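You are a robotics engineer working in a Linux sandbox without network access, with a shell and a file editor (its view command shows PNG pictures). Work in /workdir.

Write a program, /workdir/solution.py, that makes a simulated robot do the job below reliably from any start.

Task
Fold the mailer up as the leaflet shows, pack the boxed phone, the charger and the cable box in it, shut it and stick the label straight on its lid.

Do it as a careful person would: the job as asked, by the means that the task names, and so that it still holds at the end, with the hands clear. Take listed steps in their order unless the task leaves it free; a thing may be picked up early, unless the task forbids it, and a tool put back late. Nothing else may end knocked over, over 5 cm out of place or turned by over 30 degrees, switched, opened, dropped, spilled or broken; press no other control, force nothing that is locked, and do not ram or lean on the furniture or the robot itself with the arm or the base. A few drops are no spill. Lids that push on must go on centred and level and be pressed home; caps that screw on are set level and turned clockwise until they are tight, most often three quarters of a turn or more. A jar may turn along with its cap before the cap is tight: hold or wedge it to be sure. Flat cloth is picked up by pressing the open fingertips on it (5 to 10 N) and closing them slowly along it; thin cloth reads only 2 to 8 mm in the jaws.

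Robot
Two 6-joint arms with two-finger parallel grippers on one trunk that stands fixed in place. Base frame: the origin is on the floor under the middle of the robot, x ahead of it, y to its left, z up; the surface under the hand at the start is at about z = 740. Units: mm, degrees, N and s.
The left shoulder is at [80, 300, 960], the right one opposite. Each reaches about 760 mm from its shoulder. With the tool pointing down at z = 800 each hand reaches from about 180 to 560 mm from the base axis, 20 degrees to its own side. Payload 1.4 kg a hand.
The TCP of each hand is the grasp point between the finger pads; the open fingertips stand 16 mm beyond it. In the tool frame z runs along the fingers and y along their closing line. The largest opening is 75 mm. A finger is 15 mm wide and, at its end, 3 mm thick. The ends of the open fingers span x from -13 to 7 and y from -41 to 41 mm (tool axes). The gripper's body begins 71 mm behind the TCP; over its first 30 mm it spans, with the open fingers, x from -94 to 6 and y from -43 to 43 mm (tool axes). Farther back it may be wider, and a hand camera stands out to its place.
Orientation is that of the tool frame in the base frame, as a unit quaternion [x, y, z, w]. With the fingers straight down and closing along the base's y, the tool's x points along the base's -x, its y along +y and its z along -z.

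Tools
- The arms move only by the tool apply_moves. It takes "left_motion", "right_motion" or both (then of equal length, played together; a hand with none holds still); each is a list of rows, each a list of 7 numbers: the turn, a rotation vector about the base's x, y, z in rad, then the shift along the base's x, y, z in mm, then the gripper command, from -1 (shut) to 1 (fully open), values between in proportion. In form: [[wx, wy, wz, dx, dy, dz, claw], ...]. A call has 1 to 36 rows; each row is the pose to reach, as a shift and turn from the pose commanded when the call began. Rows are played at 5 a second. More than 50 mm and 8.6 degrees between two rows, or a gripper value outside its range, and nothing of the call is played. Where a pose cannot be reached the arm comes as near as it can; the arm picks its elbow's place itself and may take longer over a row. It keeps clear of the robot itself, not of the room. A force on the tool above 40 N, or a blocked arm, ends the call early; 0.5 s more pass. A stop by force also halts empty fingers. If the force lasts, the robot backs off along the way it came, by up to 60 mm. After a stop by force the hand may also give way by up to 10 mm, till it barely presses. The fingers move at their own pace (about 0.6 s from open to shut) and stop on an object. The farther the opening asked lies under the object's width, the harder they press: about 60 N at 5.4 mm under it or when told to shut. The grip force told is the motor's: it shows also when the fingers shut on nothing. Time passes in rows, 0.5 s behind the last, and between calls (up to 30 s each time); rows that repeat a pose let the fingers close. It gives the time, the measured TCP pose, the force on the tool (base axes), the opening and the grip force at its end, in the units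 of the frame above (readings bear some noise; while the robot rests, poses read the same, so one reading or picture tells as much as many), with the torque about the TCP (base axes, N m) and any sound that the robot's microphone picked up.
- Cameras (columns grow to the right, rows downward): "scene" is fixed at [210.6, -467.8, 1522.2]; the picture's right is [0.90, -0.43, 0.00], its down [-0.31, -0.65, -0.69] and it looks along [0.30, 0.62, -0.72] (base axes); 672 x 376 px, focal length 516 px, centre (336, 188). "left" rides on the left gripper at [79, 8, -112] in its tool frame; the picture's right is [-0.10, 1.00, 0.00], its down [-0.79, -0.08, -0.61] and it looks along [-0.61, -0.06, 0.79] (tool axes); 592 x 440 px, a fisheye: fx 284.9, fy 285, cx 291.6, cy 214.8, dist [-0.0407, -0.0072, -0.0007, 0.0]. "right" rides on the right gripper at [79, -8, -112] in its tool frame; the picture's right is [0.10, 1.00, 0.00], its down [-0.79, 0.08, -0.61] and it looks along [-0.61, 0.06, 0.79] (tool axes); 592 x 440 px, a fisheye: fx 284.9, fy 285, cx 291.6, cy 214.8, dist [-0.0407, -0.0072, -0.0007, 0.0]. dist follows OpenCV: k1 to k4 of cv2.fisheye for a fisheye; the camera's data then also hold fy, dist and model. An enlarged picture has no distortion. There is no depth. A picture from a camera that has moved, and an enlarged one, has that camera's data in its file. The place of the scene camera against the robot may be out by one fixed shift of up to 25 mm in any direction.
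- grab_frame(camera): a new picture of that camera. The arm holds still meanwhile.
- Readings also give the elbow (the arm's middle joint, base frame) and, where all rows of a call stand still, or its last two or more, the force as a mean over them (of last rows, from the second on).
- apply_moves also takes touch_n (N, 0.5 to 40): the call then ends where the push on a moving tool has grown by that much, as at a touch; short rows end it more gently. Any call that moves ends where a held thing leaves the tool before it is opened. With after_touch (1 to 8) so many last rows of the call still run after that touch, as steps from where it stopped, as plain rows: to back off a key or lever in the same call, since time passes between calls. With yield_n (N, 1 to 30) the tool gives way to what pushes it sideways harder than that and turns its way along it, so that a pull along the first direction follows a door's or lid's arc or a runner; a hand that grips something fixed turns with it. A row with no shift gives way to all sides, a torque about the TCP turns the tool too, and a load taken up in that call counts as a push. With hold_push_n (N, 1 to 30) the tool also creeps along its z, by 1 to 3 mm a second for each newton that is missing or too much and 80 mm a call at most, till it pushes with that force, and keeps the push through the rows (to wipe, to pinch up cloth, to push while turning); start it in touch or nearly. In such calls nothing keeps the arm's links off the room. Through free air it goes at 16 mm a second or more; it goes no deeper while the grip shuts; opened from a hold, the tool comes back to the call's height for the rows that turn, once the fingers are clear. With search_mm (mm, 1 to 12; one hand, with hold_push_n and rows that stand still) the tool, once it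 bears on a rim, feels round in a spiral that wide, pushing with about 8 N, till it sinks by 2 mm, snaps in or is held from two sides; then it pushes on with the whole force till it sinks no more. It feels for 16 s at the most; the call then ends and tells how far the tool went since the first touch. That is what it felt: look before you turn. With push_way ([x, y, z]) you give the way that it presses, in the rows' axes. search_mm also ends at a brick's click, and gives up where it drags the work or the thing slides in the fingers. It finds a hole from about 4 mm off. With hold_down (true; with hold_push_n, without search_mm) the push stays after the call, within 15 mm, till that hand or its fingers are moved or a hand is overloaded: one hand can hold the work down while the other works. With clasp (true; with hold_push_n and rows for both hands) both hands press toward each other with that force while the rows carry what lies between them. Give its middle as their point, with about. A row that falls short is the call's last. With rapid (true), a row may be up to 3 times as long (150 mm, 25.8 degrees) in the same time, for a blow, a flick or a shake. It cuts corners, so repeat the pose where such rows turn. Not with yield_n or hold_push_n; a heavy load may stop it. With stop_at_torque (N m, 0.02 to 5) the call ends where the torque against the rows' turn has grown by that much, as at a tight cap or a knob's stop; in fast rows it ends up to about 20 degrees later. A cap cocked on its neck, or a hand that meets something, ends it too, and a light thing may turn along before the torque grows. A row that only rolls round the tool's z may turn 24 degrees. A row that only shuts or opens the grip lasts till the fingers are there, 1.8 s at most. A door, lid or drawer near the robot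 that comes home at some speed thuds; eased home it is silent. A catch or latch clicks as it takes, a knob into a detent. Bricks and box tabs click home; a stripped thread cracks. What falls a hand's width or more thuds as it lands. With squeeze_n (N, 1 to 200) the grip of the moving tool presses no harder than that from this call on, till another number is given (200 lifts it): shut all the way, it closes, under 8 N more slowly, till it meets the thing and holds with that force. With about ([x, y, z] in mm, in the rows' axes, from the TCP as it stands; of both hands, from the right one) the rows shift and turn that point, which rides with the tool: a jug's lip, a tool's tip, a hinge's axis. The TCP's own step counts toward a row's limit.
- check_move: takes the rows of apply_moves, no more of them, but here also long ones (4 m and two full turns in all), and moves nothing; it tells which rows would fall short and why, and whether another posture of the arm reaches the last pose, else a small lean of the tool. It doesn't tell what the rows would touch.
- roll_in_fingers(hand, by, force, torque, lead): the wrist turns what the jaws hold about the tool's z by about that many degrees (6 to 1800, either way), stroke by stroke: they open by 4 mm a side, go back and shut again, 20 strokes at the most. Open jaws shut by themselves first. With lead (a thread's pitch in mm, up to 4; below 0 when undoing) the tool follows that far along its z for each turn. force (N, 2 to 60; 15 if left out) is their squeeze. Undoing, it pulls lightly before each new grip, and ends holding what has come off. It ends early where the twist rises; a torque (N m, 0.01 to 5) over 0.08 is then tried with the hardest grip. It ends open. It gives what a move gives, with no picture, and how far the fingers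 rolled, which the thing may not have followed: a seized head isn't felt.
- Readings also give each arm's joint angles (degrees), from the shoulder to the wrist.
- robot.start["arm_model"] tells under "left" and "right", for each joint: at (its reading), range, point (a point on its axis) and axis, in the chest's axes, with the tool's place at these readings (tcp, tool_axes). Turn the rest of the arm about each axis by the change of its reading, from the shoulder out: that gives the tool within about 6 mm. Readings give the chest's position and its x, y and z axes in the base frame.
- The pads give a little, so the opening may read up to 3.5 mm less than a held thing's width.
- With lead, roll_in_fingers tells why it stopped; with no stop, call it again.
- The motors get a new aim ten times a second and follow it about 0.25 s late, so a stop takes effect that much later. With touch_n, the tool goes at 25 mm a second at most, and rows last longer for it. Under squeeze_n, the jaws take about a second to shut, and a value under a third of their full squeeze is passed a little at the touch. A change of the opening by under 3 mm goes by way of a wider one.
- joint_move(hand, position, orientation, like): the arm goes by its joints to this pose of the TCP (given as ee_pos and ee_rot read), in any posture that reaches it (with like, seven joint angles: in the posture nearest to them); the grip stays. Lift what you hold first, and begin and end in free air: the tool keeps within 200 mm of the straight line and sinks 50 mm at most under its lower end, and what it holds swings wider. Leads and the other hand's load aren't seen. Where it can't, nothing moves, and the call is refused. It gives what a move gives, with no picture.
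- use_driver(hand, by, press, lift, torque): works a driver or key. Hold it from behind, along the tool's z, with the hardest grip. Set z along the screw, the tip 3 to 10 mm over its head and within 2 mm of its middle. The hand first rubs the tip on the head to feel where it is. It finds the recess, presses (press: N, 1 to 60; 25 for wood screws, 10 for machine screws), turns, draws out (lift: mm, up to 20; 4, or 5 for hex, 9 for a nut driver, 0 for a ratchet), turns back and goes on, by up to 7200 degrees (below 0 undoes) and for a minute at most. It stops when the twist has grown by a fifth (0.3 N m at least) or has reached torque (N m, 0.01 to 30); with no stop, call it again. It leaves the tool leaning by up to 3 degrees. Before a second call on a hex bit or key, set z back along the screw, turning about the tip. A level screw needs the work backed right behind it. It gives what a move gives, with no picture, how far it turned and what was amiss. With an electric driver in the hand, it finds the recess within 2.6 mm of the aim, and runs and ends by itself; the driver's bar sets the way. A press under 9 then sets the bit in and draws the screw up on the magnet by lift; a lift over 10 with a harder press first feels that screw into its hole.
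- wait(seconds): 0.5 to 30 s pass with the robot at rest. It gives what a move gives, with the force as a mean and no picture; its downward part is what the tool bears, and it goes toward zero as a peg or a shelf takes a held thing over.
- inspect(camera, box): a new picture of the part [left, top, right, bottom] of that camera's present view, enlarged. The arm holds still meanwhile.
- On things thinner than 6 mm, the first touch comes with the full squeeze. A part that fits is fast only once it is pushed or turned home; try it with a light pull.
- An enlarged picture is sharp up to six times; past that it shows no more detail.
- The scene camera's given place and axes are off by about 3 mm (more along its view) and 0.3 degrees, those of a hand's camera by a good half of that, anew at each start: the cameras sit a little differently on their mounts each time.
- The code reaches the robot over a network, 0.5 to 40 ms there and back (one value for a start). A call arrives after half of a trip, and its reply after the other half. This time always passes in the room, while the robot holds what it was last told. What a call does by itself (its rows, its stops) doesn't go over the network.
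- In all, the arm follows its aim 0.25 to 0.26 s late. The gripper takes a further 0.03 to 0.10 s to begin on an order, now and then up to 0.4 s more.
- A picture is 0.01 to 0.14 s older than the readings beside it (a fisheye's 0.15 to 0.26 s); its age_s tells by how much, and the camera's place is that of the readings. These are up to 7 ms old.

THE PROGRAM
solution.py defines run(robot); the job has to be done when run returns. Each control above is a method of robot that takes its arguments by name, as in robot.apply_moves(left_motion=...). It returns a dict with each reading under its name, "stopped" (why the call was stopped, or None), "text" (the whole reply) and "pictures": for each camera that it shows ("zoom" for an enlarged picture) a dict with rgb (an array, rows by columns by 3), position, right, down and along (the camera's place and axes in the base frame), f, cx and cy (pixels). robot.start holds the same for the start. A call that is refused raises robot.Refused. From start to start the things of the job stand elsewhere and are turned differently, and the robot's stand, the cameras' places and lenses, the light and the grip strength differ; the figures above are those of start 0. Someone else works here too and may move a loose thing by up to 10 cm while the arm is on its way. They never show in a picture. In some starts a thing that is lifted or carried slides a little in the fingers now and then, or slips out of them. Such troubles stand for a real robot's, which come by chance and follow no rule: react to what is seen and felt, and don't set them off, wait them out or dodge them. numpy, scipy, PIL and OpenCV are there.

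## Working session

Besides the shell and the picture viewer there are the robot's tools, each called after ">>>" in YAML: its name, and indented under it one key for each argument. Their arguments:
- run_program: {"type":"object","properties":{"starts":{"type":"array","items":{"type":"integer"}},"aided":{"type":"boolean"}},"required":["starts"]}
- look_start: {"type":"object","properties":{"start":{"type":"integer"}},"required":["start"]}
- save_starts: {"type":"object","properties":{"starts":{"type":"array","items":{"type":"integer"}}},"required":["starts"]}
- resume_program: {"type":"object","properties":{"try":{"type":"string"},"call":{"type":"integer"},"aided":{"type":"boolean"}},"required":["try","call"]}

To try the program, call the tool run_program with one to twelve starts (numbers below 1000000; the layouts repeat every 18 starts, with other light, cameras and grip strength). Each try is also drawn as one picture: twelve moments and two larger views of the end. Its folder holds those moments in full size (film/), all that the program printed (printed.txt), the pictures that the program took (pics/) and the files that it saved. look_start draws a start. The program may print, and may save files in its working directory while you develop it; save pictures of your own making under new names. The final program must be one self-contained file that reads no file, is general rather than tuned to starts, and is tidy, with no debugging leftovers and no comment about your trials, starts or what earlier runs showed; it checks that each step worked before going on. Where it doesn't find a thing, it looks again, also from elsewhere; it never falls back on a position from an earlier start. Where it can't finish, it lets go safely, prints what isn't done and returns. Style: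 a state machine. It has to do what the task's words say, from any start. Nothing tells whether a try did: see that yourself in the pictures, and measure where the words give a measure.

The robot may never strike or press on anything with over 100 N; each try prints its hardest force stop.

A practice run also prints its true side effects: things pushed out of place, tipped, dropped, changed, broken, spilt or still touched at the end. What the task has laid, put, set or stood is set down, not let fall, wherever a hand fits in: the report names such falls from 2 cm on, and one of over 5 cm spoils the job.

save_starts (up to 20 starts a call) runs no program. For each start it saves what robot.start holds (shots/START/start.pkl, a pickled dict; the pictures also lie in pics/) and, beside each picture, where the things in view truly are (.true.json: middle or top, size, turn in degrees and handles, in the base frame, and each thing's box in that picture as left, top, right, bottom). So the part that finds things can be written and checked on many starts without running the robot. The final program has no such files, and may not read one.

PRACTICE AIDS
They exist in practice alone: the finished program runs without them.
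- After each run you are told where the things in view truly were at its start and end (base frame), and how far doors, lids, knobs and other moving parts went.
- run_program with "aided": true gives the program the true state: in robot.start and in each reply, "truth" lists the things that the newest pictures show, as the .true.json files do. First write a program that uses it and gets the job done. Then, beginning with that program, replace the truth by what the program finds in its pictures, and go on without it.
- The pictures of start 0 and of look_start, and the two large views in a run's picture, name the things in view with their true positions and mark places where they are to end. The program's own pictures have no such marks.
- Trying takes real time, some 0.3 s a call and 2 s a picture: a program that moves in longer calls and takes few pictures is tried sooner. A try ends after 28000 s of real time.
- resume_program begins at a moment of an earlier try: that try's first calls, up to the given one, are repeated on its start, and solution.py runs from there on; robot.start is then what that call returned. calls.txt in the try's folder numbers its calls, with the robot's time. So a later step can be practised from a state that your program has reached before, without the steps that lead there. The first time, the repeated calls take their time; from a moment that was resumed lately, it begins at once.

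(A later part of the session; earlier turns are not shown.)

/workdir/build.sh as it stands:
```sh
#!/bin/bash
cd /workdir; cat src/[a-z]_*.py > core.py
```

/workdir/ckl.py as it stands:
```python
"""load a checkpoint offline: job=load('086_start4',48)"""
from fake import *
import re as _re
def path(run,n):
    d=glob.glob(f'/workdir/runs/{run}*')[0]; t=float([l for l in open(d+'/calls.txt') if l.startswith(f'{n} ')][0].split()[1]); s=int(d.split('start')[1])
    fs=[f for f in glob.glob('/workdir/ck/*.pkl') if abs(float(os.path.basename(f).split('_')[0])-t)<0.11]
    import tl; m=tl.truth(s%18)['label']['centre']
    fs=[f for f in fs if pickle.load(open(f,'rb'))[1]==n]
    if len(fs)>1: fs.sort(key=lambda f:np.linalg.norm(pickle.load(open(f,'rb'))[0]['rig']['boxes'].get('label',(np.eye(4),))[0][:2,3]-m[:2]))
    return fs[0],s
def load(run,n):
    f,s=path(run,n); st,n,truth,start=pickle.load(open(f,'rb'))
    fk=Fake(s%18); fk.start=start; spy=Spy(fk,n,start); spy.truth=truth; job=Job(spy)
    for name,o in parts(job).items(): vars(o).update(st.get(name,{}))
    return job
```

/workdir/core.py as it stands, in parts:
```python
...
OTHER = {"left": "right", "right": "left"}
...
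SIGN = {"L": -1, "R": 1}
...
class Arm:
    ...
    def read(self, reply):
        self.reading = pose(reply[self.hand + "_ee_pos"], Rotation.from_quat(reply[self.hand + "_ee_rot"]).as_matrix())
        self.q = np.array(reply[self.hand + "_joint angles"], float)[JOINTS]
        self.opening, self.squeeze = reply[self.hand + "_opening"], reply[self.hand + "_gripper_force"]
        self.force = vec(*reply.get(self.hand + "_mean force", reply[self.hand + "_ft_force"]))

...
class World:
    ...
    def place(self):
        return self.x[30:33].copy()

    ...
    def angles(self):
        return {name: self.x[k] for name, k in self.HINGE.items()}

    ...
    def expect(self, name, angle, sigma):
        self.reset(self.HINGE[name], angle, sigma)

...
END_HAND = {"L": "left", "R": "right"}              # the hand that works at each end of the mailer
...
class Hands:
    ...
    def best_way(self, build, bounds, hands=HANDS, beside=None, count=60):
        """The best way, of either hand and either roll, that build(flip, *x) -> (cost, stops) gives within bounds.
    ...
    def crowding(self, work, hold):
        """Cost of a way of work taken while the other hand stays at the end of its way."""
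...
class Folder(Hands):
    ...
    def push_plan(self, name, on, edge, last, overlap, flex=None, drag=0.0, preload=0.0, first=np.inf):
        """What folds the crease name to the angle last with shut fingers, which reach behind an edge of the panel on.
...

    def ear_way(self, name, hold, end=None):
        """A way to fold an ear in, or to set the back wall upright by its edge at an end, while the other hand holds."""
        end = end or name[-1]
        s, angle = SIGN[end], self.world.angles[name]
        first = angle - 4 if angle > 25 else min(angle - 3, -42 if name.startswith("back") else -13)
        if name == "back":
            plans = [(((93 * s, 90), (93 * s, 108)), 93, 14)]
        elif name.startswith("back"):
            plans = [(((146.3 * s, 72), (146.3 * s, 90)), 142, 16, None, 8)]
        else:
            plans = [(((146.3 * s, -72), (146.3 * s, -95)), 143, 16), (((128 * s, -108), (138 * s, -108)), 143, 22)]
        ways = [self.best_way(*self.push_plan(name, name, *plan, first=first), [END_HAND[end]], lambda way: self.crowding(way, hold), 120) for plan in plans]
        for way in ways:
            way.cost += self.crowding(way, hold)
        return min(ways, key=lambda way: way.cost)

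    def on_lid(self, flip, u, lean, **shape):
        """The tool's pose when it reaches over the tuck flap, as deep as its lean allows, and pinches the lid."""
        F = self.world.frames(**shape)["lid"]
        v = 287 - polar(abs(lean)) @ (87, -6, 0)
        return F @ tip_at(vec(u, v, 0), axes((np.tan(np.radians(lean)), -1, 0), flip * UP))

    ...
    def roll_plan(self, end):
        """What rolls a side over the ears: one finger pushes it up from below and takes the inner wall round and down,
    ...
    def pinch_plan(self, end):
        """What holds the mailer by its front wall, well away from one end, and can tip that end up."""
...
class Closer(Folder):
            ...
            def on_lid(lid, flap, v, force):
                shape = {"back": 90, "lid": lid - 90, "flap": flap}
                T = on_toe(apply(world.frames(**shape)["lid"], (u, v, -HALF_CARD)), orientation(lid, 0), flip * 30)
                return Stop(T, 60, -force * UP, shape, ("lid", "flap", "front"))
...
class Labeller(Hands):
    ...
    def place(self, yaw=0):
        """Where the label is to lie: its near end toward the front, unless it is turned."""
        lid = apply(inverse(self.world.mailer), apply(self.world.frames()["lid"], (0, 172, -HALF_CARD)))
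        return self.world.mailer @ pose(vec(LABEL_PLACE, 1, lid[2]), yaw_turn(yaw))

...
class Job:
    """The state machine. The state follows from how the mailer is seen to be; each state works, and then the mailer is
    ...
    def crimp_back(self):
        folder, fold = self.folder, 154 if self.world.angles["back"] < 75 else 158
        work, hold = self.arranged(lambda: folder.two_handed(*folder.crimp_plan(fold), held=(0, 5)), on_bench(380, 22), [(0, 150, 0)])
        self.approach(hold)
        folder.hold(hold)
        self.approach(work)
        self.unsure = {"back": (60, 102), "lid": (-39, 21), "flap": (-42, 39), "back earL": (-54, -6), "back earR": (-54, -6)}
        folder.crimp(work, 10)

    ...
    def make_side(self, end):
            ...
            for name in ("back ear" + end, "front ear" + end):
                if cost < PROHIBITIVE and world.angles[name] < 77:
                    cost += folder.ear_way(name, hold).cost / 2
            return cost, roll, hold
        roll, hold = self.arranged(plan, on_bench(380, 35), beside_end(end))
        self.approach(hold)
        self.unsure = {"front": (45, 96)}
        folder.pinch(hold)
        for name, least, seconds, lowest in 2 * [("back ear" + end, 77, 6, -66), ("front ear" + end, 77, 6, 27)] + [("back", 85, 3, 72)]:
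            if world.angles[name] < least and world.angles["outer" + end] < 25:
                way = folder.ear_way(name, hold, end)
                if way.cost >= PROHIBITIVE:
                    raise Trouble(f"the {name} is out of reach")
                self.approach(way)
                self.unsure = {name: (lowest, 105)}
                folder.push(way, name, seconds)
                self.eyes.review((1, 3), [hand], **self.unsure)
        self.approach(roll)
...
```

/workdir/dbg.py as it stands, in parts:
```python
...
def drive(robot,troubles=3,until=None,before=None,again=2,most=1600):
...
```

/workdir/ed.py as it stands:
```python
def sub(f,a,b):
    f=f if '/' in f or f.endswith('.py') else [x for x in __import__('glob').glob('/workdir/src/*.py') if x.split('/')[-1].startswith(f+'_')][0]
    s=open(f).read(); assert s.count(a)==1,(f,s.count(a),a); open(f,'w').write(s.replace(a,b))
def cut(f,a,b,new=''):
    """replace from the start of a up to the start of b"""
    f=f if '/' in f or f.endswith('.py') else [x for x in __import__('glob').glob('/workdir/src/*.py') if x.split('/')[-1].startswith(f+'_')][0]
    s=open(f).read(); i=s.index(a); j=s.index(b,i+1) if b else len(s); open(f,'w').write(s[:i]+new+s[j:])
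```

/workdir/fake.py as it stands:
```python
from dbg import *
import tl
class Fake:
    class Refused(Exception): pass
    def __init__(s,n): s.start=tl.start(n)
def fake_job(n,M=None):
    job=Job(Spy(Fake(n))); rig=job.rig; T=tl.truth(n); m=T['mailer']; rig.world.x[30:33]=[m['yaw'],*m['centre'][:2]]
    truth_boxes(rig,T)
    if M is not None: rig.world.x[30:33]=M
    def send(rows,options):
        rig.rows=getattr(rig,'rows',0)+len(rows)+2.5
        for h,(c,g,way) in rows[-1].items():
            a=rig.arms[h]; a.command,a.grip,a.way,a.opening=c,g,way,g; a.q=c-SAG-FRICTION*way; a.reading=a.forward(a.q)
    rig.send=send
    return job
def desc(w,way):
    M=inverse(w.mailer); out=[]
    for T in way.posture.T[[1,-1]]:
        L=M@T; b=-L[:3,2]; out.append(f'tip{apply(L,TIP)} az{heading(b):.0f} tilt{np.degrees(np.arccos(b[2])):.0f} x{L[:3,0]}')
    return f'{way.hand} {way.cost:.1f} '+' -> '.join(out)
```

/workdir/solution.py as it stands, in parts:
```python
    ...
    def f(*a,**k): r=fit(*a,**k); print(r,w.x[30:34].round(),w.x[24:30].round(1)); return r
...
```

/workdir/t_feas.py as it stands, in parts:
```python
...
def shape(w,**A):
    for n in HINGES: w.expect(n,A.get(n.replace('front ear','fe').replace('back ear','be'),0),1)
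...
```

```bash
cd /workdir && export OMP_NUM_THREADS=1; python - <<'P'
from ed import *
cut('g','    def ear_way(self','    def on_lid(self','''    def ear_way(self, name, hold, end=None):
        """A way to fold an ear in, or to set the back wall upright by its edge at an end, while the other hand holds.
        A back ear that is bent far back, under the lid's wing, may have to be brought forward in a way of its own first."""
        end = end or name[-1]
        s, angle = SIGN[end], self.world.angles[name]
        first = min(angle - 4, -44 if angle < -26 else -8 if angle < 26 else 90)
        if name == "back":
            plans = [(((93 * s, 90), (93 * s, 108)), 93, 14)]
        elif name.startswith("back"):
            edge = (146.3 * s, 72), (146.3 * s, 90)
            plans = [(edge, 142, 16, None, 8)] + [(edge, 55, 16)] * int(angle < -10)
        else:
            plans = [(((146.3 * s, -72), (146.3 * s, -95)), 143, 16), (((128 * s, -108), (138 * s, -108)), 143, 22)]
        ways = [self.best_way(*self.push_plan(name, name, *plan, first=first), [END_HAND[end]], lambda way: self.crowding(way, hold), 120) for plan in plans]
        for way, plan in zip(ways, plans):
            way.cost += self.crowding(way, hold) + 14 * (plan[1] < 90)
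        return min(ways, key=lambda way: way.cost)

''')
sub('z','''        for name, least, seconds, lowest in 2 * [("back ear" + end, 77, 6, -66), ("front ear" + end, 77, 6, 27)] + [("back", 85, 3, 72)]:
''','''        back, front = ("back ear" + end, 77, 6, -66), ("front ear" + end, 77, 6, 27)
        for name, least, seconds, lowest in (back, back, back, front, front, ("back", 85, 3, 72)):
''')
P
./build.sh; cat > t1.py <<'P'
from ckl import *
import sys,time
def side(run,n,ear):
    job=load(run,n); f=job.folder; w=job.world
    for e in 'LR':
        h=END_HAND[e]; out=[]
        roll=f.best_way(*f.roll_plan(e),[h]); hold=f.best_way(*f.pinch_plan(e),[OTHER[h]],lambda way:f.crowding(roll,way),30)
        for a in (ear,-20,10):
            w.expect('back ear'+e,a,3); b=f.ear_way('back ear'+e,hold); out.append((a,round(b.cost),round(b.stops[-1].shape['back ear'+e])))
        print(run,w.place.round(),e,'roll',round(roll.cost),out,flush=True)
if sys.argv[1]=='a': side('095_start19',217,-43); side('095_start22',204,-43); side('095_start32',222,-39)
else: side('095_start25',226,-46); side('095_start21',161,-33);  side('095_start20',255,-39)
P
(python t1.py a > a.txt 2>&1 &  python t1.py b > b.txt 2>&1; wait); cat a.txt b.txt; grep -h '^crimp_back: .*back=' runs/09[0-3]*/out.txt | grep -oE ' back=[0-9]+|beL=-?[0-9]+' | tr -d '\n' | cut -c1-600; grep -h '^raise_front: .*back=' runs/09[0-3]*/out.txt | grep -oE ' back=[0-9]+' | tr -d '\n'
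```

```text
095_start19 [-102.  426.  -76.] L roll 1 [(-43, 19, 55), (-20, 7, 142), (10, 1, 142)]
095_start19 [-102.  426.  -76.] R roll 1 [(-43, 336, 55), (-20, 341, 55), (10, 7, 142)]
095_start22 [-78. 384.  -8.] L roll 2 [(-43, 16, 55), (-20, 4, 142), (10, 1, 142)]
095_start22 [-78. 384.  -8.] R roll 211 [(-43, 17, 55), (-20, 9, 142), (10, 4, 142)]
095_start32 [-94. 405.  -3.] L roll 1 [(-39, 15, 55), (-20, 6, 142), (10, 2, 142)]
095_start32 [-94. 405.  -3.] R roll 3 [(-39, 7, 142), (-20, 1, 142), (10, 1, 142)]
095_start25 [-90. 397.  43.] L roll 2 [(-46, 15, 55), (-20, 10, 142), (10, 3, 142)]
095_start25 [-90. 397.  43.] R roll 1 [(-46, 357, 55), (-20, 19, 142), (10, 9, 142)]
095_start21 [-95. 394.   9.] L roll 1 [(-33, 27, 55), (-20, 5, 142), (10, 1, 142)]
095_start21 [-95. 394.   9.] R roll 2 [(-33, 17, 55), (-20, 2, 142), (10, 1, 142)]
095_start20 [-105.  405.  117.] L roll 1 [(-39, 20, 55), (-20, 5, 142), (10, 1, 142)]
095_start20 [-105.  405.  117.] R roll 12 [(-39, 357, 55), (-20, 333, 55), (10, 7, 142)]
beL=-9 back=90 back=118beL=-5 back=82beL=-4 back=74beL=-4 back=86beL=-4 back=86beL=-4 back=72beL=-4 back=51beL=-9 back=83 back=82beL=-8 back=88beL=-29 back=113 back=92beL=-12 back=84beL=-12 back=81beL=-6 back=82beL=-10 back=83beL=-12 back=85 back=82 back=82beL=-3 back=92beL=-7beL=-5 back=82beL=-10 back=92 back=81 back=85beL=-16beL=-8 back=83
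 back=82 back=94 back=77 back=71 back=81 back=83 back=82 back=88 back=142 back=142 back=101 back=84 back=83 back=81 back=78 back=82 back=83 back=84 back=81 back=81 back=78 back=80 back=82 back=74 back=80 back=84 back=80
```

```bash
cd /workdir && export OMP_NUM_THREADS=1; cat > t1.py <<'P'
from ckl import *
import sys,time
def side(run,n,ear,e='R'):
    job=load(run,n); f=job.folder; w=job.world
    h=END_HAND[e]; s=SIGN[e]; name='back ear'+e; w.expect(name,ear,3); out=[]
    for edge,last,ov in ((((146.3*s,72),(146.3*s,90)),55,16),(((146.3*s,70),(146.3*s,96)),40,11),(((126*s,109.3),(143*s,100.2)),45,14)):
        way=f.best_way(*f.push_plan(name,name,edge,last,ov,first=ear-4),[h],None,120); print(run,w.place.round(),last,round(way.cost))
        if way.cost>50: why(job,way)
if sys.argv[1]=='a': side('095_start19',217,-43); side('095_start20',255,-39)
else: side('095_start25',226,-46)
P
(python t1.py a > a.txt 2>&1 &  python t1.py b > b.txt 2>&1; wait); cat a.txt b.txt | cut -c1-200
```

```text
095_start19 [-102.  426.  -76.] 55 132
    right 131.9 tip[119. 113. 3.] az22 tilt27 x[ 0. -1. 0.2] -> tip[124. 24. 3.] az22 tilt27 x[ 0. -1. 0.2]
    margin [16. 22. 27. 30. 33. 36. 38. 41. 43. 45. 47.] worst q [-1. 71. 40. 71. 63.  8.] table 16.0 {'feeder': 6}
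    card wingR:27 wingR:13 wingR:15 wingR:11 wingR:5 wingR:-1 wingR:-2 wingR:-2 wingR:-5 wingR:-9 wingR:-14
095_start19 [-102.  426.  -76.] 40 122
    right 121.9 tip[119. 113. 16.] az25 tilt25 x[-0.1 -1. 0.2] -> tip[133. 32. 20.] az25 tilt25 x[-0.1 -1. 0.2]
    margin [12. 19. 24. 27. 30. 32. 35. 37. 39. 41.] worst q [-0. 72. 36. 76. 66. 17.] table 28.0 {'feeder': 6}
    card wingR:31 wingR:3 wingR:7 wingR:15 wingR:6 wingR:-2 wingR:-5 wingR:-3 wingR:-6 wingR:-9
095_start19 [-102.  426.  -76.] 45 7
095_start20 [-105.  405.  117.] 55 143
    right 143.2 tip[119. 110. 14.] az34 tilt23 x[-0. -1. 0.2] -> tip[124. 24. 21.] az34 tilt23 x[-0. -1. 0.2]
    margin [13. 16. 24. 32. 35. 38. 40. 42. 43. 45. 46.] worst q [19. 72. 37. 70. 64. 43.] table 27.0 {'feeder': 6}
    card wingR:22 wingR:0 wingR:4 wingR:6 wingR:-4 wingR:-9 wingR:-9 wingR:-11 wingR:-13 wingR:-16 wingR:-19
095_start20 [-105.  405.  117.] 40 141
    right 140.9 tip[119. 106. 25.] az45 tilt27 x[ 0.8 0.4 -0.4] -> tip[137. 38. 30.] az45 tilt27 x[ 0.8 0.4 -0.4]
    margin [13. 21. 24. 28. 30. 32. 34. 36. 38.] worst q [ 26.  66.  40.  75.  60. -76.] table 41.0 {'feeder': 16}
    card wingR:-12 wingR:-19 wingR:-19 wingR:-19 wingR:-19 wingR:-19 wingR:-17 wingR:-13 wingR:-7
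095_start20 [-105.  405.  117.] 45 4
095_start25 [-90. 397.  43.] 55 144
    right 143.9 tip[114. 110. 17.] az18 tilt18 x[ 0.9 0.1 -0.3] -> tip[137. 29. 12.] az18 tilt18 x[ 0.9 0.1 -0.3]
    margin [23. 28. 32. 35. 38. 41. 42. 44. 45. 47. 48.] worst q [ 24.  62.  49.  65.  68. -73.] table 30.0 {'label': 15, 'feeder': 16}
    card flap:-16 lid:-17 wingR:-19 wingR:-19 wingR:-19 wingR:-19 wingR:-19 wingR:-19 wingR:-19 wingR:-18 wingR:-12
095_start25 [-90. 397.  43.] 40 142
    right 141.9 tip[119. 112. 32.] az3 tilt24 x[ 0.3 -1. -0.1] -> tip[132. 29. 27.] az3 tilt24 x[ 0.3 -1. -0.1]
    margin [19. 21. 29. 35. 40. 43. 45. 47. 48. 48.] worst q [16. 65. 43. 63. 62. -0.] table 44.0 {'label': 11, 'feeder': 10}
    card wingR:15 wingR:10 wingR:0 wingR:-5 wingR:-6 wingR:-6 wingR:-7 wingR:-11 wingR:-16 wingR:-18
095_start25 [-90. 397.  43.] 45 7
```

```bash
cd /workdir && export OMP_NUM_THREADS=1; python - <<'P'
from ed import *
cut('g','''        if name == "back":
            plans = [(((93''','    def on_lid(self','''        if name == "back":
            plans = [(((93 * s, 90), (93 * s, 108)), 93, 14)]
        elif name.startswith("back"):
            edge, slope = ((146.3 * s, 72), (146.3 * s, 90)), ((126 * s, 109.3), (143 * s, 100.2))
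            plans = [(edge, 142, 16, None, 8)] + [(edge, 55, 16), (slope, 48, 14)] * int(angle < -10)
        else:
            plans = [(((146.3 * s, -72), (146.3 * s, -95)), 143, 16), (((128 * s, -108), (138 * s, -108)), 143, 22)]
        ways = []
        for plan in plans:
            way = self.best_way(*self.push_plan(name, name, *plan, first=first), [END_HAND[end]], lambda way: self.crowding(way, hold), 120)
            way.cost += self.crowding(way, hold) + 12 * (plan[1] < 90)
            ways.append(way)
            if way.cost < 2 + 16 * name.startswith("back"):
                break
        return min(ways, key=lambda way: way.cost)

''')
sub('z','154 if self.world.angles["back"] < 75 else 158','152 if self.world.angles["back"] < 75 else 157')
P
./build.sh
(python t_job.py "[12,17]" > dry1.txt 2>&1 &) ; sed -n '1,60p' dbg.py | grep -nE 'import|open\(|glob' | cut -c1-160
cat > solution.py <<'P'
import sys; sys.path.insert(0,'/workdir')
from dbg import *
def run(robot):
    drive(robot,2,until=lambda job:True,again=2)
P
```

```text
1:from core import *
2:import core, pickle, json, os, glob, time
50:    pickle.dump((st,r.n,r.truth,start),open('/workdir/ck/'+'_'.join(f'{x:.2f}' for x in key)+'.pkl','wb')); print(f' CK{tag}{r.n} t{rep["clock"]:.0f} c{time.
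56:        fs=glob.glob('/workdir/ck/*.pkl'); d=[np.abs(np.array([float(x) for x in os.path.basename(f)[:-4].split('_')])-key).sum() for f in fs]
59:    st,n,truth,start=pickle.load(open(path,'rb'))
```

>>> run_program:
  starts: [27,22,32,29]
  aided: true

```text
start 27: the program ran to its end; ended at 24 s after 24 calls; force stops 0; side effects: none; picture: runs/096_start27/film.png
truly, at the start (base frame, mm): mailer middle [514.0, 127.0, 741.0], turned 69.0 degrees; boxed phone middle [287.0, 347.0, 750.0], turned -106.0 degrees; mailer inside top [510.0, 129.0, 743.0], turned 69.0 degrees; charger middle [438.0, 386.0, 753.0], turned -54.0 degrees; cable box middle [720.0, 365.0, 749.0], turned 127.0 degrees; label middle [255.0, -258.0, 815.0], turned -81.0 degrees; mailer tuck flap middle [277.0, 220.0, 741.0], turned to -0.0 degrees (shut 90.0, open 0.0); mailer right lid wing middle [391.0, 290.0, 741.0], turned to 0.0 degrees (shut 90.0, open 0.0); mailer left lid wing middle [313.0, 91.0, 741.0], turned to 0.0 degrees (shut 90.0, open 0.0); mailer left back ear middle [391.0, 48.0, 741.0], turned to 0.0 degrees (shut 90.0, open 0.0); mailer lid middle [353.0, 190.0, 741.0], turned to -0.0 degrees (shut 90.0, open 0.0); mailer left inner wall middle [444.0, -51.0, 741.0], turned to 0.0 degrees (shut 90.0, open 0.0); label feeder middle [295.0, -251.0, 777.0], turned -81.0 degrees; mailer left wall top middle [456.0, -21.0, 741.0], turned to 0.0 degrees (shut 90.0, open 0.0); mailer right back ear middle [477.0, 269.0, 741.0], turned to 0.0 degrees (shut 90.0, open 0.0); mailer left outer wall middle [468.0, 10.0, 741.0], turned to -0.0 degrees (shut 90.0, open 0.0)
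truly, at the end (base frame, mm): mailer middle [514.0, 127.0, 741.0], turned 69.0 degrees; boxed phone middle [287.0, 347.0, 750.0], turned -106.0 degrees; mailer inside top [510.0, 129.0, 743.0], turned 69.0 degrees; charger middle [438.0, 386.0, 753.0], turned -54.0 degrees; cable box middle [720.0, 365.0, 749.0], turned 127.0 degrees; label middle [255.0, -258.0, 815.0], turned -81.0 degrees; label feeder middle [295.0, -251.0, 777.0], turned -81.0 degrees; air blower middle [257.0, -398.0, 797.0], turned -90.0 degrees; mailer right lid wing middle [391.0, 290.0, 741.0], turned to 0.0 degrees (shut 90.0, open 0.0); mailer tuck flap middle [277.0, 220.0, 741.0], turned to -0.0 degrees (shut 90.0, open 0.0); mailer lid middle [353.0, 190.0, 741.0], turned to -0.0 degrees (shut 90.0, open 0.0); dust brush middle [257.0, -464.0, 780.0], turned -90.0 degrees; yellow cloth middle [389.0, -447.0, 760.0], its own corners [[459.0, -484.0, 749.0], [385.0, -447.0, 741.0], [330.0, -459.0, 757.0], [365.0, -388.0, 752.0]], 19% lying open; mailer right back ear middle [477.0, 269.0, 741.0], turned to 0.0 degrees (shut 90.0, open 0.0); mailer back wall middle [432.0, 159.0, 741.0], turned to -0.0 degrees (shut 90.0, open 0.0); mailer left lid wing middle [313.0, 91.0, 741.0], turned to 0.0 degrees (shut 90.0, open 0.0)
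truly, parts that move: mailer tuck flap turns from 90 (shut) to 0 (open) degrees: -0 at the start, -0 to -0 on the way, -0 at the end; mailer right lid wing turns from 90 (shut) to 0 (open) degrees: 0 at the start, 0 to 0 on the way, 0 at the end; mailer left lid wing turns from 90 (shut) to 0 (open) degrees: 0 at the start, 0 to 0 on the way, 0 at the end; mailer left back ear turns from 90 (shut) to 0 (open) degrees: 0 at the start, 0 to 0 on the way, 0 at the end; mailer lid turns from 90 (shut) to 0 (open) degrees: -0 at the start, -0 to -0 on the way, -0 at the end; mailer left inner wall turns from 90 (shut) to 0 (open) degrees: 0 at the start, 0 to 0 on the way, 0 at the end; mailer left wall top turns from 90 (shut) to 0 (open) degrees: 0 at the start, 0 to 0 on the way, 0 at the end; mailer right back ear turns from 90 (shut) to 0 (open) degrees: 0 at the start, 0 to 0 on the way, 0 at the end
survey:  m69,514,127 d[0 -1 6]   CK24 t24 c3

start 22: the program ran to its end; ended at 23 s after 24 calls; force stops 0; side effects: none; picture: runs/096_start22/film.png
truly, at the start (base frame, mm): mailer middle [271.0, -47.0, 741.0], turned -96.0 degrees; boxed phone middle [274.0, 269.0, 750.0], turned 97.0 degrees; mailer inside top [275.0, -47.0, 743.0], turned -96.0 degrees; charger middle [521.0, 208.0, 753.0], turned -2.0 degrees; cable box middle [400.0, 229.0, 749.0], turned 46.0 degrees; label middle [356.0, -353.0, 815.0], turned -58.0 degrees; mailer left inner wall middle [292.0, 143.0, 741.0], turned to 0.0 degrees (shut 90.0, open 0.0); mailer left wall top middle [288.0, 111.0, 741.0], turned to 0.0 degrees (shut 90.0, open 0.0); mailer back wall middle [357.0, -56.0, 741.0], turned to -0.0 degrees (shut 90.0, open 0.0); mailer left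 outer wall middle [285.0, 79.0, 741.0], turned to -0.0 degrees (shut 90.0, open 0.0); mailer right back ear middle [343.0, -174.0, 741.0], turned to 0.0 degrees (shut 90.0, open 0.0); mailer right outer wall middle [257.0, -172.0, 741.0], turned to -0.0 degrees (shut 90.0, open 0.0); mailer left back ear middle [369.0, 61.0, 741.0], turned to 0.0 degrees (shut 90.0, open 0.0); mailer left front ear middle [199.0, 80.0, 741.0], turned to -0.0 degrees (shut 90.0, open 0.0); mailer right wall top middle [253.0, -205.0, 741.0], turned to 0.0 degrees (shut 90.0, open 0.0); mailer lid middle [442.0, -66.0, 741.0], turned to -0.0 degrees (shut 90.0, open 0.0)
truly, at the end (base frame, mm): mailer middle [271.0, -47.0, 741.0], turned -96.0 degrees; boxed phone middle [274.0, 269.0, 750.0], turned 97.0 degrees; mailer inside top [275.0, -47.0, 743.0], turned -96.0 degrees; charger middle [521.0, 208.0, 753.0], turned -2.0 degrees; cable box middle [400.0, 229.0, 749.0], turned 46.0 degrees; label middle [356.0, -353.0, 815.0], turned -58.0 degrees; label feeder middle [391.0, -331.0, 777.0], turned -58.0 degrees; mailer right inner wall middle [249.0, -237.0, 741.0], turned to 0.0 degrees (shut 90.0, open 0.0); mailer right wall top middle [253.0, -205.0, 741.0], turned to 0.0 degrees (shut 90.0, open 0.0); mailer right back ear middle [343.0, -174.0, 741.0], turned to 0.0 degrees (shut 90.0, open 0.0); mailer right outer wall middle [257.0, -172.0, 741.0], turned to -0.0 degrees (shut 90.0, open 0.0); mailer left inner wall middle [292.0, 143.0, 741.0], turned to 0.0 degrees (shut 90.0, open 0.0); mailer right lid wing middle [431.0, -172.0, 741.0], turned to 0.0 degrees (shut 90.0, open 0.0); mailer left wall top middle [288.0, 111.0, 741.0], turned to 0.0 degrees (shut 90.0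, open 0.0); mailer right front ear middle [172.0, -155.0, 741.0], turned to -0.0 degrees (shut 90.0, open 0.0); air blower middle [207.0, -498.0, 797.0], turned -90.0 degrees
truly, parts that move: mailer left inner wall turns from 90 (shut) to 0 (open) degrees: 0 at the start, 0 to 0 on the way, 0 at the end; mailer left wall top turns from 90 (shut) to 0 (open) degrees: 0 at the start, 0 to 0 on the way, 0 at the end; mailer back wall turns from 90 (shut) to 0 (open) degrees: -0 at the start, -0 to -0 on the way, -0 at the end; mailer left outer wall turns from 90 (shut) to 0 (open) degrees: -0 at the start, -0 to -0 on the way, -0 at the end; mailer right back ear turns from 90 (shut) to 0 (open) degrees: 0 at the start, 0 to 0 on the way, 0 at the end; mailer right outer wall turns from 90 (shut) to 0 (open) degrees: -0 at the start, -0 to -0 on the way, -0 at the end; mailer left back ear turns from 90 (shut) to 0 (open) degrees: 0 at the start, 0 to 0 on the way, 0 at the end; mailer left front ear turns from 90 (shut) to 0 (open) degrees: -0 at the start, -0 to -0 on the way, -0 at the end
survey:  m-96,271,-47 d[-0 4 1]   CK24 t23 c3

start 32: the program ran to its end; ended at 25 s after 24 calls; force stops 0; side effects: none; picture: runs/096_start32/film.png
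truly, at the start (base frame, mm): mailer middle [352.0, -62.0, 741.0], turned 14.0 degrees; boxed phone middle [299.0, 326.0, 750.0], turned -86.0 degrees; mailer inside top [351.0, -58.0, 743.0], turned 14.0 degrees; charger middle [501.0, 255.0, 753.0], turned -21.0 degrees; cable box middle [525.0, 397.0, 749.0], turned -116.0 degrees; label middle [225.0, -308.0, 815.0], turned -119.0 degrees; mailer tuck flap middle [291.0, 184.0, 741.0], turned to -0.0 degrees (shut 90.0, open 0.0); mailer left outer wall middle [229.0, -93.0, 741.0], turned to -0.0 degrees (shut 90.0, open 0.0); mailer left back ear middle [216.0, -8.0, 741.0], turned to 0.0 degrees (shut 90.0, open 0.0); mailer left wall top middle [198.0, -101.0, 741.0], turned to -0.0 degrees (shut 90.0, open 0.0); mailer back wall middle [331.0, 22.0, 741.0], turned to -0.0 degrees (shut 90.0, open 0.0); mailer left inner wall middle [166.0, -108.0, 741.0], turned to 0.0 degrees (shut 90.0, open 0.0); mailer right lid wing middle [414.0, 132.0, 741.0], turned to 0.0 degrees (shut 90.0, open 0.0); mailer left front ear middle [258.0, -174.0, 741.0], turned to -0.0 degrees (shut 90.0, open 0.0); mailer front wall middle [373.0, -147.0, 741.0], turned to 0.0 degrees (shut 90.0, open 0.0); mailer left lid wing middle [207.0, 80.0, 741.0], turned to 0.0 degrees (shut 90.0, open 0.0)
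truly, at the end (base frame, mm): mailer middle [352.0, -62.0, 741.0], turned 14.0 degrees; boxed phone middle [299.0, 326.0, 750.0], turned -86.0 degrees; mailer inside top [351.0, -58.0, 743.0], turned 14.0 degrees; charger middle [501.0, 255.0, 753.0], turned -21.0 degrees; cable box middle [525.0, 397.0, 749.0], turned -116.0 degrees; label middle [225.0, -308.0, 815.0], turned -119.0 degrees; label feeder middle [260.0, -328.0, 777.0], turned -119.0 degrees; mailer tuck flap middle [291.0, 184.0, 741.0], turned to -0.0 degrees (shut 90.0, open 0.0); mailer left front ear middle [258.0, -174.0, 741.0], turned to -0.0 degrees (shut 90.0, open 0.0); air blower middle [207.0, -448.0, 797.0], turned -90.0 degrees; mailer front wall middle [373.0, -147.0, 741.0], turned to 0.0 degrees (shut 90.0, open 0.0); mailer right lid wing middle [414.0, 132.0, 741.0], turned to 0.0 degrees (shut 90.0, open 0.0); yellow cloth middle [339.0, -497.0, 760.0], its own corners [[409.0, -534.0, 749.0], [335.0, -497.0, 741.0], [280.0, -509.0, 757.0], [315.0, -438.0, 752.0]], 19% lying open; mailer lid middle [310.0, 105.0, 741.0], turned to -0.0 degrees (shut 90.0, open 0.0); dust brush middle [207.0, -514.0, 780.0], turned -90.0 degrees; mailer left outer wall middle [229.0, -93.0, 741.0], turned to -0.0 degrees (shut 90.0, open 0.0)
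truly, parts that move: mailer tuck flap turns from 90 (shut) to 0 (open) degrees: -0 at the start, -0 to -0 on the way, -0 at the end; mailer left outer wall turns from 90 (shut) to 0 (open) degrees: -0 at the start, -0 to -0 on the way, -0 at the end; mailer left back ear turns from 90 (shut) to 0 (open) degrees: 0 at the start, 0 to 0 on the way, 0 at the end; mailer left wall top turns from 90 (shut) to 0 (open) degrees: -0 at the start, -0 to -0 on the way, -0 at the end; mailer back wall turns from 90 (shut) to 0 (open) degrees: -0 at the start, -0 to -0 on the way, -0 at the end; mailer left inner wall turns from 90 (shut) to 0 (open) degrees: 0 at the start, 0 to 0 on the way, 0 at the end; mailer right lid wing turns from 90 (shut) to 0 (open) degrees: 0 at the start, 0 to 0 on the way, 0 at the end; mailer left front ear turns from 90 (shut) to 0 (open) degrees: -0 at the start, -0 to -0 on the way, -0 at the end
survey:  m14,352,-62 d[1 -11 9]   CK24 t24 c3

start 29: the program ran to its end; ended at 24 s after 24 calls; force stops 0; side effects: none; picture: runs/096_start29/film.png
truly, at the start (base frame, mm): mailer middle [536.0, 123.0, 741.0], turned 110.0 degrees; boxed phone middle [400.0, 368.0, 750.0], turned -60.0 degrees; mailer inside top [532.0, 122.0, 743.0], turned 110.0 degrees; charger middle [293.0, 243.0, 753.0], turned 167.0 degrees; cable box middle [574.0, 380.0, 749.0], turned -15.0 degrees; label middle [493.0, -228.0, 815.0], turned -73.0 degrees; mailer tuck flap middle [297.0, 38.0, 741.0], turned to -0.0 degrees (shut 90.0, open 0.0); mailer left lid wing middle [409.0, -36.0, 741.0], turned to 0.0 degrees (shut 90.0, open 0.0); mailer lid middle [374.0, 65.0, 741.0], turned to -0.0 degrees (shut 90.0, open 0.0);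 mailer right lid wing middle [337.0, 165.0, 741.0], turned to 0.0 degrees (shut 90.0, open 0.0); mailer right back ear middle [416.0, 206.0, 741.0], turned to 0.0 degrees (shut 90.0, open 0.0); mailer left back ear middle [495.0, -17.0, 741.0], turned to 0.0 degrees (shut 90.0, open 0.0); mailer back wall middle [454.0, 94.0, 741.0], turned to -0.0 degrees (shut 90.0, open 0.0); mailer right inner wall middle [472.0, 303.0, 741.0], turned to 0.0 degrees (shut 90.0, open 0.0); mailer right wall top middle [483.0, 273.0, 741.0], turned to 0.0 degrees (shut 90.0, open 0.0); mailer right outer wall middle [494.0, 242.0, 741.0], turned to -0.0 degrees (shut 90.0, open 0.0)
truly, at the end (base frame, mm): mailer middle [536.0, 123.0, 741.0], turned 110.0 degrees; boxed phone middle [400.0, 368.0, 750.0], turned -60.0 degrees; mailer inside top [532.0, 122.0, 743.0], turned 110.0 degrees; charger middle [293.0, 243.0, 753.0], turned 167.0 degrees; cable box middle [574.0, 380.0, 749.0], turned -15.0 degrees; label middle [493.0, -228.0, 815.0], turned -73.0 degrees; air blower middle [307.0, -398.0, 797.0], turned -90.0 degrees; dust brush middle [307.0, -464.0, 780.0], turned -90.0 degrees; mailer right lid wing middle [337.0, 165.0, 741.0], turned to 0.0 degrees (shut 90.0, open 0.0); mailer right back ear middle [416.0, 206.0, 741.0], turned to 0.0 degrees (shut 90.0, open 0.0); mailer right inner wall middle [472.0, 303.0, 741.0], turned to 0.0 degrees (shut 90.0, open 0.0); mailer right wall top middle [483.0, 273.0, 741.0], turned to 0.0 degrees (shut 90.0, open 0.0); yellow cloth middle [439.0, -447.0, 760.0], its own corners [[509.0, -484.0, 749.0], [435.0, -447.0, 741.0], [380.0, -459.0, 757.0], [415.0, -388.0, 752.0]], 19% lying open; mailer right outer wall middle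 [494.0, 242.0, 741.0], turned to -0.0 degrees (shut 90.0, open 0.0); spray bottle middle [307.0, -530.0, 796.0], turned -90.0 degrees; label feeder middle [532.0, -215.0, 777.0], turned -73.0 degrees
truly, parts that move: mailer tuck flap turns from 90 (shut) to 0 (open) degrees: -0 at the start, -0 to -0 on the way, -0 at the end; mailer left lid wing turns from 90 (shut) to 0 (open) degrees: 0 at the start, 0 to 0 on the way, 0 at the end; mailer lid turns from 90 (shut) to 0 (open) degrees: -0 at the start, -0 to -0 on the way, -0 at the end; mailer right lid wing turns from 90 (shut) to 0 (open) degrees: 0 at the start, 0 to 0 on the way, 0 at the end; mailer right back ear turns from 90 (shut) to 0 (open) degrees: 0 at the start, 0 to 0 on the way, 0 at the end; mailer left back ear turns from 90 (shut) to 0 (open) degrees: 0 at the start, 0 to 0 on the way, 0 at the end; mailer back wall turns from 90 (shut) to 0 (open) degrees: -0 at the start, -0 to -0 on the way, -0 at the end; mailer right inner wall turns from 90 (shut) to 0 (open) degrees: 0 at the start, 0 to 0 on the way, 0 at the end
survey:  m110,536,123 d[-0 -2 -1]   CK24 t24 c3
```

```bash
cd /workdir && cat > mkdev.py <<'P'
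import sys
core,dbg=open('core.py').read(),open('dbg.py').read()
open('solution.py','w').write(f'''import sys, types
for name, source in (("core", {core!r}), ("dbg", {dbg!r})):
    sys.modules[name] = types.ModuleType(name)
    exec(compile(source, name + ".py", "exec"), vars(sys.modules[name]))


def run(robot):
    if "truth" in robot.start:
        sys.modules["dbg"].drive(robot, {sys.argv[1]})
    else:
        sys.modules["core"].Job(robot).run()
''')
P
python mkdev.py "6, again=5, most=1480"; python -c "import solution"; for i in $(seq 60); do pgrep -f t_job.py >/dev/null || break; sleep 2; done; tail -25 dry1.txt | cut -c1-150
```

```text
12:[-84 263 167] >[-84 248 152] lift_flap(21) raise_back(2) >[-84 383 92] lift_front(3) crimp_back(2) raise_front(2) make_sideL(24) make_sideR(16) pac
17:[-114 272 4] lift_flap(4) raise_back(3) >[-94 377 -11] lift_front(3) crimp_back(2) >[-94 377 -56]!cab raise_front(6) make_sideR(22) make_sideL(22) 
```

```bash
cd /workdir && cut -c140-420 dry1.txt
```

```text
deR(16) packphone(1) packphone(0) packcharger(2) packcharger(0) packcable box(1) packcable box(2) packcable box(0) fold_wingL(3) fold_wingR(3) shut(2) take_label(3) lay_label(1) smooth_label(5) cpu96
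_sideL(22) packphone(2) packphone(0) packcharger(2) packcharger(0) packcable box(2) packcable box(0) fold_wingL(3) fold_wingR(3) shut(3) take_label(7) lay_label(1) smooth_label(2) cpu89
```

>>> run_program:
  starts: [36,41,47,51,52,53,37,38,40,45,48,50]
  aided: true

```text
start 36: the program ran to its end; ended at 1390 s after 728 calls; force stops 1, the hardest at 40 N; side effects: none; picture: runs/097_start36/film.png
truly, at the start (base frame, mm): mailer middle [318.0, 59.0, 741.0], turned -88.0 degrees; boxed phone middle [319.0, 342.0, 750.0], turned -90.0 degrees; mailer inside top [322.0, 59.0, 743.0], turned -88.0 degrees; charger middle [631.0, 272.0, 753.0], turned 29.0 degrees; cable box middle [474.0, 275.0, 749.0], turned -126.0 degrees; label middle [472.0, -153.0, 815.0], turned -117.0 degrees; mailer right front ear middle [236.0, -61.0, 741.0], turned to -0.0 degrees (shut 90.0, open 0.0); mailer right outer wall middle [322.0, -67.0, 741.0], turned to -0.0 degrees (shut 90.0, open 0.0); mailer right wall top middle [323.0, -100.0, 741.0], turned to 0.0 degrees (shut 90.0, open 0.0); mailer front wall middle [231.0, 57.0, 741.0], turned to 0.0 degrees (shut 90.0, open 0.0); mailer right inner wall middle [324.0, -132.0, 741.0], turned to 0.0 degrees (shut 90.0, open 0.0); mailer left wall top middle [314.0, 218.0, 741.0], turned to 0.0 degrees (shut 90.0, open 0.0); mailer left inner wall middle [313.0, 250.0, 741.0], turned to 0.0 degrees (shut 90.0, open 0.0); mailer right back ear middle [407.0, -57.0, 741.0], turned to 0.0 degrees (shut 90.0, open 0.0); mailer left outer wall middle [315.0, 185.0, 741.0], turned to -0.0 degrees (shut 90.0, open 0.0); mailer left back ear middle [400.0, 180.0, 741.0], turned to 0.0 degrees (shut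 90.0, open 0.0)
truly, at the end (base frame, mm): mailer middle [295.0, 83.0, 741.0], turned -86.0 degrees; label middle [472.0, -153.0, 815.0], turned -117.0 degrees; mailer lid middle [299.0, 84.0, 810.0], turned to 81.0 degrees (shut 90.0, open 0.0); mailer left wall top middle [290.0, 176.0, 801.0], turned to 82.1 degrees (shut 90.0, open 0.0); mailer right wall top middle [301.0, -10.0, 801.0], turned to 83.7 degrees (shut 90.0, open 0.0); mailer left lid wing middle [289.0, 169.0, 789.0], turned to 88.7 degrees (shut 90.0, open 0.0); mailer right lid wing middle [299.0, -1.0, 789.0], turned to 91.6 degrees (shut 90.0, open 0.0); mailer tuck flap middle [242.0, 80.0, 794.0], turned to 95.6 degrees (shut 90.0, open 0.0); mailer left inner wall middle [290.0, 173.0, 772.0], turned to 97.2 degrees (shut 90.0, open 0.0); mailer right inner wall middle [301.0, -6.0, 772.0], turned to 95.5 degrees (shut 90.0, open 0.0); mailer left outer wall middle [289.0, 180.0, 771.0], turned to 89.6 degrees (shut 90.0, open 0.0); mailer right outer wall middle [302.0, -13.0, 771.0], turned to 89.5 degrees (shut 90.0, open 0.0); mailer back wall middle [353.0, 87.0, 771.0], turned to 89.1 degrees (shut 90.0, open 0.0); mailer front wall middle [237.0, 80.0, 771.0], turned to 87.8 degrees (shut 90.0, open 0.0); mailer right front ear middle [268.0, -12.0, 771.0], turned to 89.5 degrees (shut 90.0, open 0.0); label feeder middle [508.0, -172.0, 777.0], turned -117.0 degrees
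truly, parts that move: mailer right front ear turns from 90 (shut) to 0 (open) degrees: -0 at the start, -25.2 to 154 on the way, 89.5 at the end; mailer right outer wall turns from 90 (shut) to 0 (open) degrees: -0 at the start, -0 to 90.4 on the way, 89.5 at the end; mailer right wall top turns from 90 (shut) to 0 (open) degrees: 0 at the start, 0 to 99.6 on the way, 83.7 at the end; mailer front wall turns from 90 (shut) to 0 (open) degrees: 0 at the start, 0 to 147.2 on the way, 87.8 at the end; mailer right inner wall turns from 90 (shut) to 0 (open) degrees: 0 at the start, 0 to 111.4 on the way, 95.5 at the end; mailer left wall top turns from 90 (shut) to 0 (open) degrees: 0 at the start, 0 to 96 on the way, 82.1 at the end; mailer left inner wall turns from 90 (shut) to 0 (open) degrees: 0 at the start, 0 to 110.2 on the way, 97.2 at the end; mailer right back ear turns from 90 (shut) to 0 (open) degrees: 0 at the start, -43.2 to 152.2 on the way, 89.5 at the end
shut: front=88 back=89 wingL=89 wingR=92 lid=81 flap=96 m-86

start 41: the program ran to its end; ended at 1458 s after 754 calls; force stops 0; side effects: none; picture: runs/097_start41/film.png
truly, at the start (base frame, mm): mailer middle [356.0, -121.0, 741.0], turned -56.0 degrees; boxed phone middle [360.0, 223.0, 750.0], turned -17.0 degrees; mailer inside top [359.0, -119.0, 743.0], turned -56.0 degrees; charger middle [453.0, 218.0, 753.0], turned -36.0 degrees; cable box middle [599.0, 233.0, 749.0], turned 107.0 degrees; label middle [353.0, -408.0, 815.0], turned -115.0 degrees; mailer front wall middle [284.0, -169.0, 741.0], turned to 0.0 degrees (shut 90.0, open 0.0); mailer left front ear middle [219.0, -69.0, 741.0], turned to -0.0 degrees (shut 90.0, open 0.0); mailer left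 outer wall middle [286.0, -16.0, 741.0], turned to -0.0 degrees (shut 90.0, open 0.0); mailer right front ear middle [350.0, -267.0, 741.0], turned to -0.0 degrees (shut 90.0, open 0.0); mailer back wall middle [429.0, -73.0, 741.0], turned to -0.0 degrees (shut 90.0, open 0.0); mailer right outer wall middle [426.0, -226.0, 741.0], turned to -0.0 degrees (shut 90.0, open 0.0); mailer left wall top middle [268.0, 12.0, 741.0], turned to 0.0 degrees (shut 90.0, open 0.0); mailer left back ear middle [362.0, 25.0, 741.0], turned to 0.0 degrees (shut 90.0, open 0.0); sleeve middle [485.0, 560.0, 781.0], turned -90.0 degrees; mailer right wall top middle [444.0, -253.0, 741.0], turned to 0.0 degrees (shut 90.0, open 0.0)
truly, at the end (base frame, mm): label middle [376.0, -14.0, 800.0], turned -87.0 degrees; label feeder middle [390.0, -426.0, 777.0], turned -115.0 degrees; mailer right wall top middle [371.0, -86.0, 801.0], turned to 80.3 degrees (shut 90.0, open 0.0); mailer left wall top middle [360.0, 100.0, 800.0], turned to 92.7 degrees (shut 90.0, open 0.0); mailer right front ear middle [336.0, -88.0, 772.0], turned to 89.5 degrees (shut 90.0, open 0.0); mailer right outer wall middle [371.0, -90.0, 771.0], turned to 89.6 degrees (shut 90.0, open 0.0); mailer right inner wall middle [371.0, -83.0, 773.0], turned to 98.9 degrees (shut 90.0, open 0.0); mailer right lid wing middle [371.0, -79.0, 776.0], turned to 89.0 degrees (shut 90.0, open 0.0); mailer left front ear middle [325.0, 97.0, 772.0], turned to 89.5 degrees (shut 90.0, open 0.0); mailer left outer wall middle [360.0, 103.0, 771.0], turned to 89.5 degrees (shut 90.0, open 0.0); mailer left inner wall middle [360.0, 96.0, 771.0], turned to 86.6 degrees (shut 90.0, open 0.0); mailer left lid wing middle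 [361.0, 92.0, 776.0], turned to 89.5 degrees (shut 90.0, open 0.0); air blower middle [257.0, -548.0, 797.0], turned -90.0 degrees; mailer lid middle [366.0, 7.0, 798.0], turned to 91.1 degrees (shut 90.0, open 0.0); mailer front wall middle [305.0, 3.0, 771.0], turned to 84.8 degrees (shut 90.0, open 0.0); mailer tuck flap middle [311.0, 3.0, 770.0], turned to 88.3 degrees (shut 90.0, open 0.0)
truly, parts that move: mailer front wall turns from 90 (shut) to 0 (open) degrees: 0 at the start, 0 to 148.9 on the way, 84.8 at the end; mailer left front ear turns from 90 (shut) to 0 (open) degrees: -0 at the start, -29.1 to 139 on the way, 89.5 at the end; mailer left outer wall turns from 90 (shut) to 0 (open) degrees: -0 at the start, -0 to 90.4 on the way, 89.5 at the end; mailer right front ear turns from 90 (shut) to 0 (open) degrees: -0 at the start, -29.1 to 138.6 on the way, 89.5 at the end; mailer back wall turns from 90 (shut) to 0 (open) degrees: -0 at the start, -0.1 to 158.5 on the way, 91.2 at the end; mailer right outer wall turns from 90 (shut) to 0 (open) degrees: -0 at the start, -0 to 90.8 on the way, 89.6 at the end; mailer left wall top turns from 90 (shut) to 0 (open) degrees: 0 at the start, 0 to 98.6 on the way, 92.7 at the end; mailer left back ear turns from 90 (shut) to 0 (open) degrees: 0 at the start, -62.4 to 148.8 on the way, 89.5 at the end
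The job is done.

start 47: the program ran to its end; ended at 1289 s after 645 calls; force stops 0; side effects: none; picture: runs/097_start47/film.png
truly, at the start (base frame, mm): mailer middle [536.0, 123.0, 741.0], turned 110.0 degrees; boxed phone middle [400.0, 369.0, 750.0], turned -60.0 degrees; mailer inside top [532.0, 122.0, 743.0], turned 110.0 degrees; charger middle [293.0, 243.0, 753.0], turned 167.0 degrees; cable box middle [574.0, 380.0, 749.0], turned -15.0 degrees; label middle [493.0, -227.0, 815.0], turned -73.0 degrees; mailer tuck flap middle [297.0, 38.0, 741.0], turned to -0.0 degrees (shut 90.0, open 0.0); mailer lid middle [374.0, 65.0, 741.0], turned to -0.0 degrees (shut 90.0, open 0.0); mailer left lid wing middle [409.0, -36.0, 741.0], turned to 0.0 degrees (shut 90.0, open 0.0); mailer right inner wall middle [472.0, 303.0, 741.0], turned to 0.0 degrees (shut 90.0, open 0.0); mailer right back ear middle [416.0, 206.0, 741.0], turned to 0.0 degrees (shut 90.0, open 0.0); mailer right lid wing middle [337.0, 165.0, 741.0], turned to 0.0 degrees (shut 90.0, open 0.0); mailer right wall top middle [483.0, 273.0, 741.0], turned to 0.0 degrees (shut 90.0, open 0.0); mailer right outer wall middle [494.0, 242.0, 741.0], turned to -0.0 degrees (shut 90.0, open 0.0); mailer back wall middle [454.0, 94.0, 741.0], turned to -0.0 degrees (shut 90.0, open 0.0); mailer left back ear middle [495.0, -17.0, 741.0], turned to 0.0 degrees (shut 90.0, open 0.0)
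truly, at the end (base frame, mm): label middle [390.0, -96.0, 801.0], turned -91.0 degrees; mailer right wall top middle [380.0, -169.0, 801.0], turned to 80.7 degrees (shut 90.0, open 0.0); air blower middle [307.0, -398.0, 797.0], turned -90.0 degrees; mailer right front ear middle [346.0, -171.0, 771.0], turned to 89.5 degrees (shut 90.0, open 0.0); mailer right outer wall middle [380.0, -172.0, 771.0], turned to 89.6 degrees (shut 90.0, open 0.0); mailer right inner wall middle [380.0, -165.0, 773.0], turned to 98.5 degrees (shut 90.0, open 0.0); mailer right lid wing middle [383.0, -160.0, 776.0], turned to 89.0 degrees (shut 90.0, open 0.0); dust brush middle [307.0, -464.0, 780.0], turned -90.0 degrees; yellow cloth middle [439.0, -447.0, 760.0], its own corners [[509.0, -484.0, 749.0], [435.0, -447.0, 741.0], [380.0, -459.0, 757.0], [415.0, -388.0, 752.0]], 19% lying open; label feeder middle [532.0, -215.0, 777.0], turned -73.0 degrees; mailer lid middle [377.0, -75.0, 798.0], turned to 94.6 degrees (shut 90.0, open 0.0); mailer tuck flap middle [320.0, -80.0, 770.0], turned to 84.4 degrees (shut 90.0, open 0.0); mailer front wall middle [314.0, -80.0, 771.0], turned to 86.0 degrees (shut 90.0, open 0.0); mailer back wall middle [431.0, -71.0, 771.0], turned to 87.7 degrees (shut 90.0, open 0.0); spray bottle middle [307.0, -530.0, 796.0], turned -90.0 degrees; mailer left wall top middle [366.0, 17.0, 801.0], turned to 81.1 degrees (shut 90.0, open 0.0)
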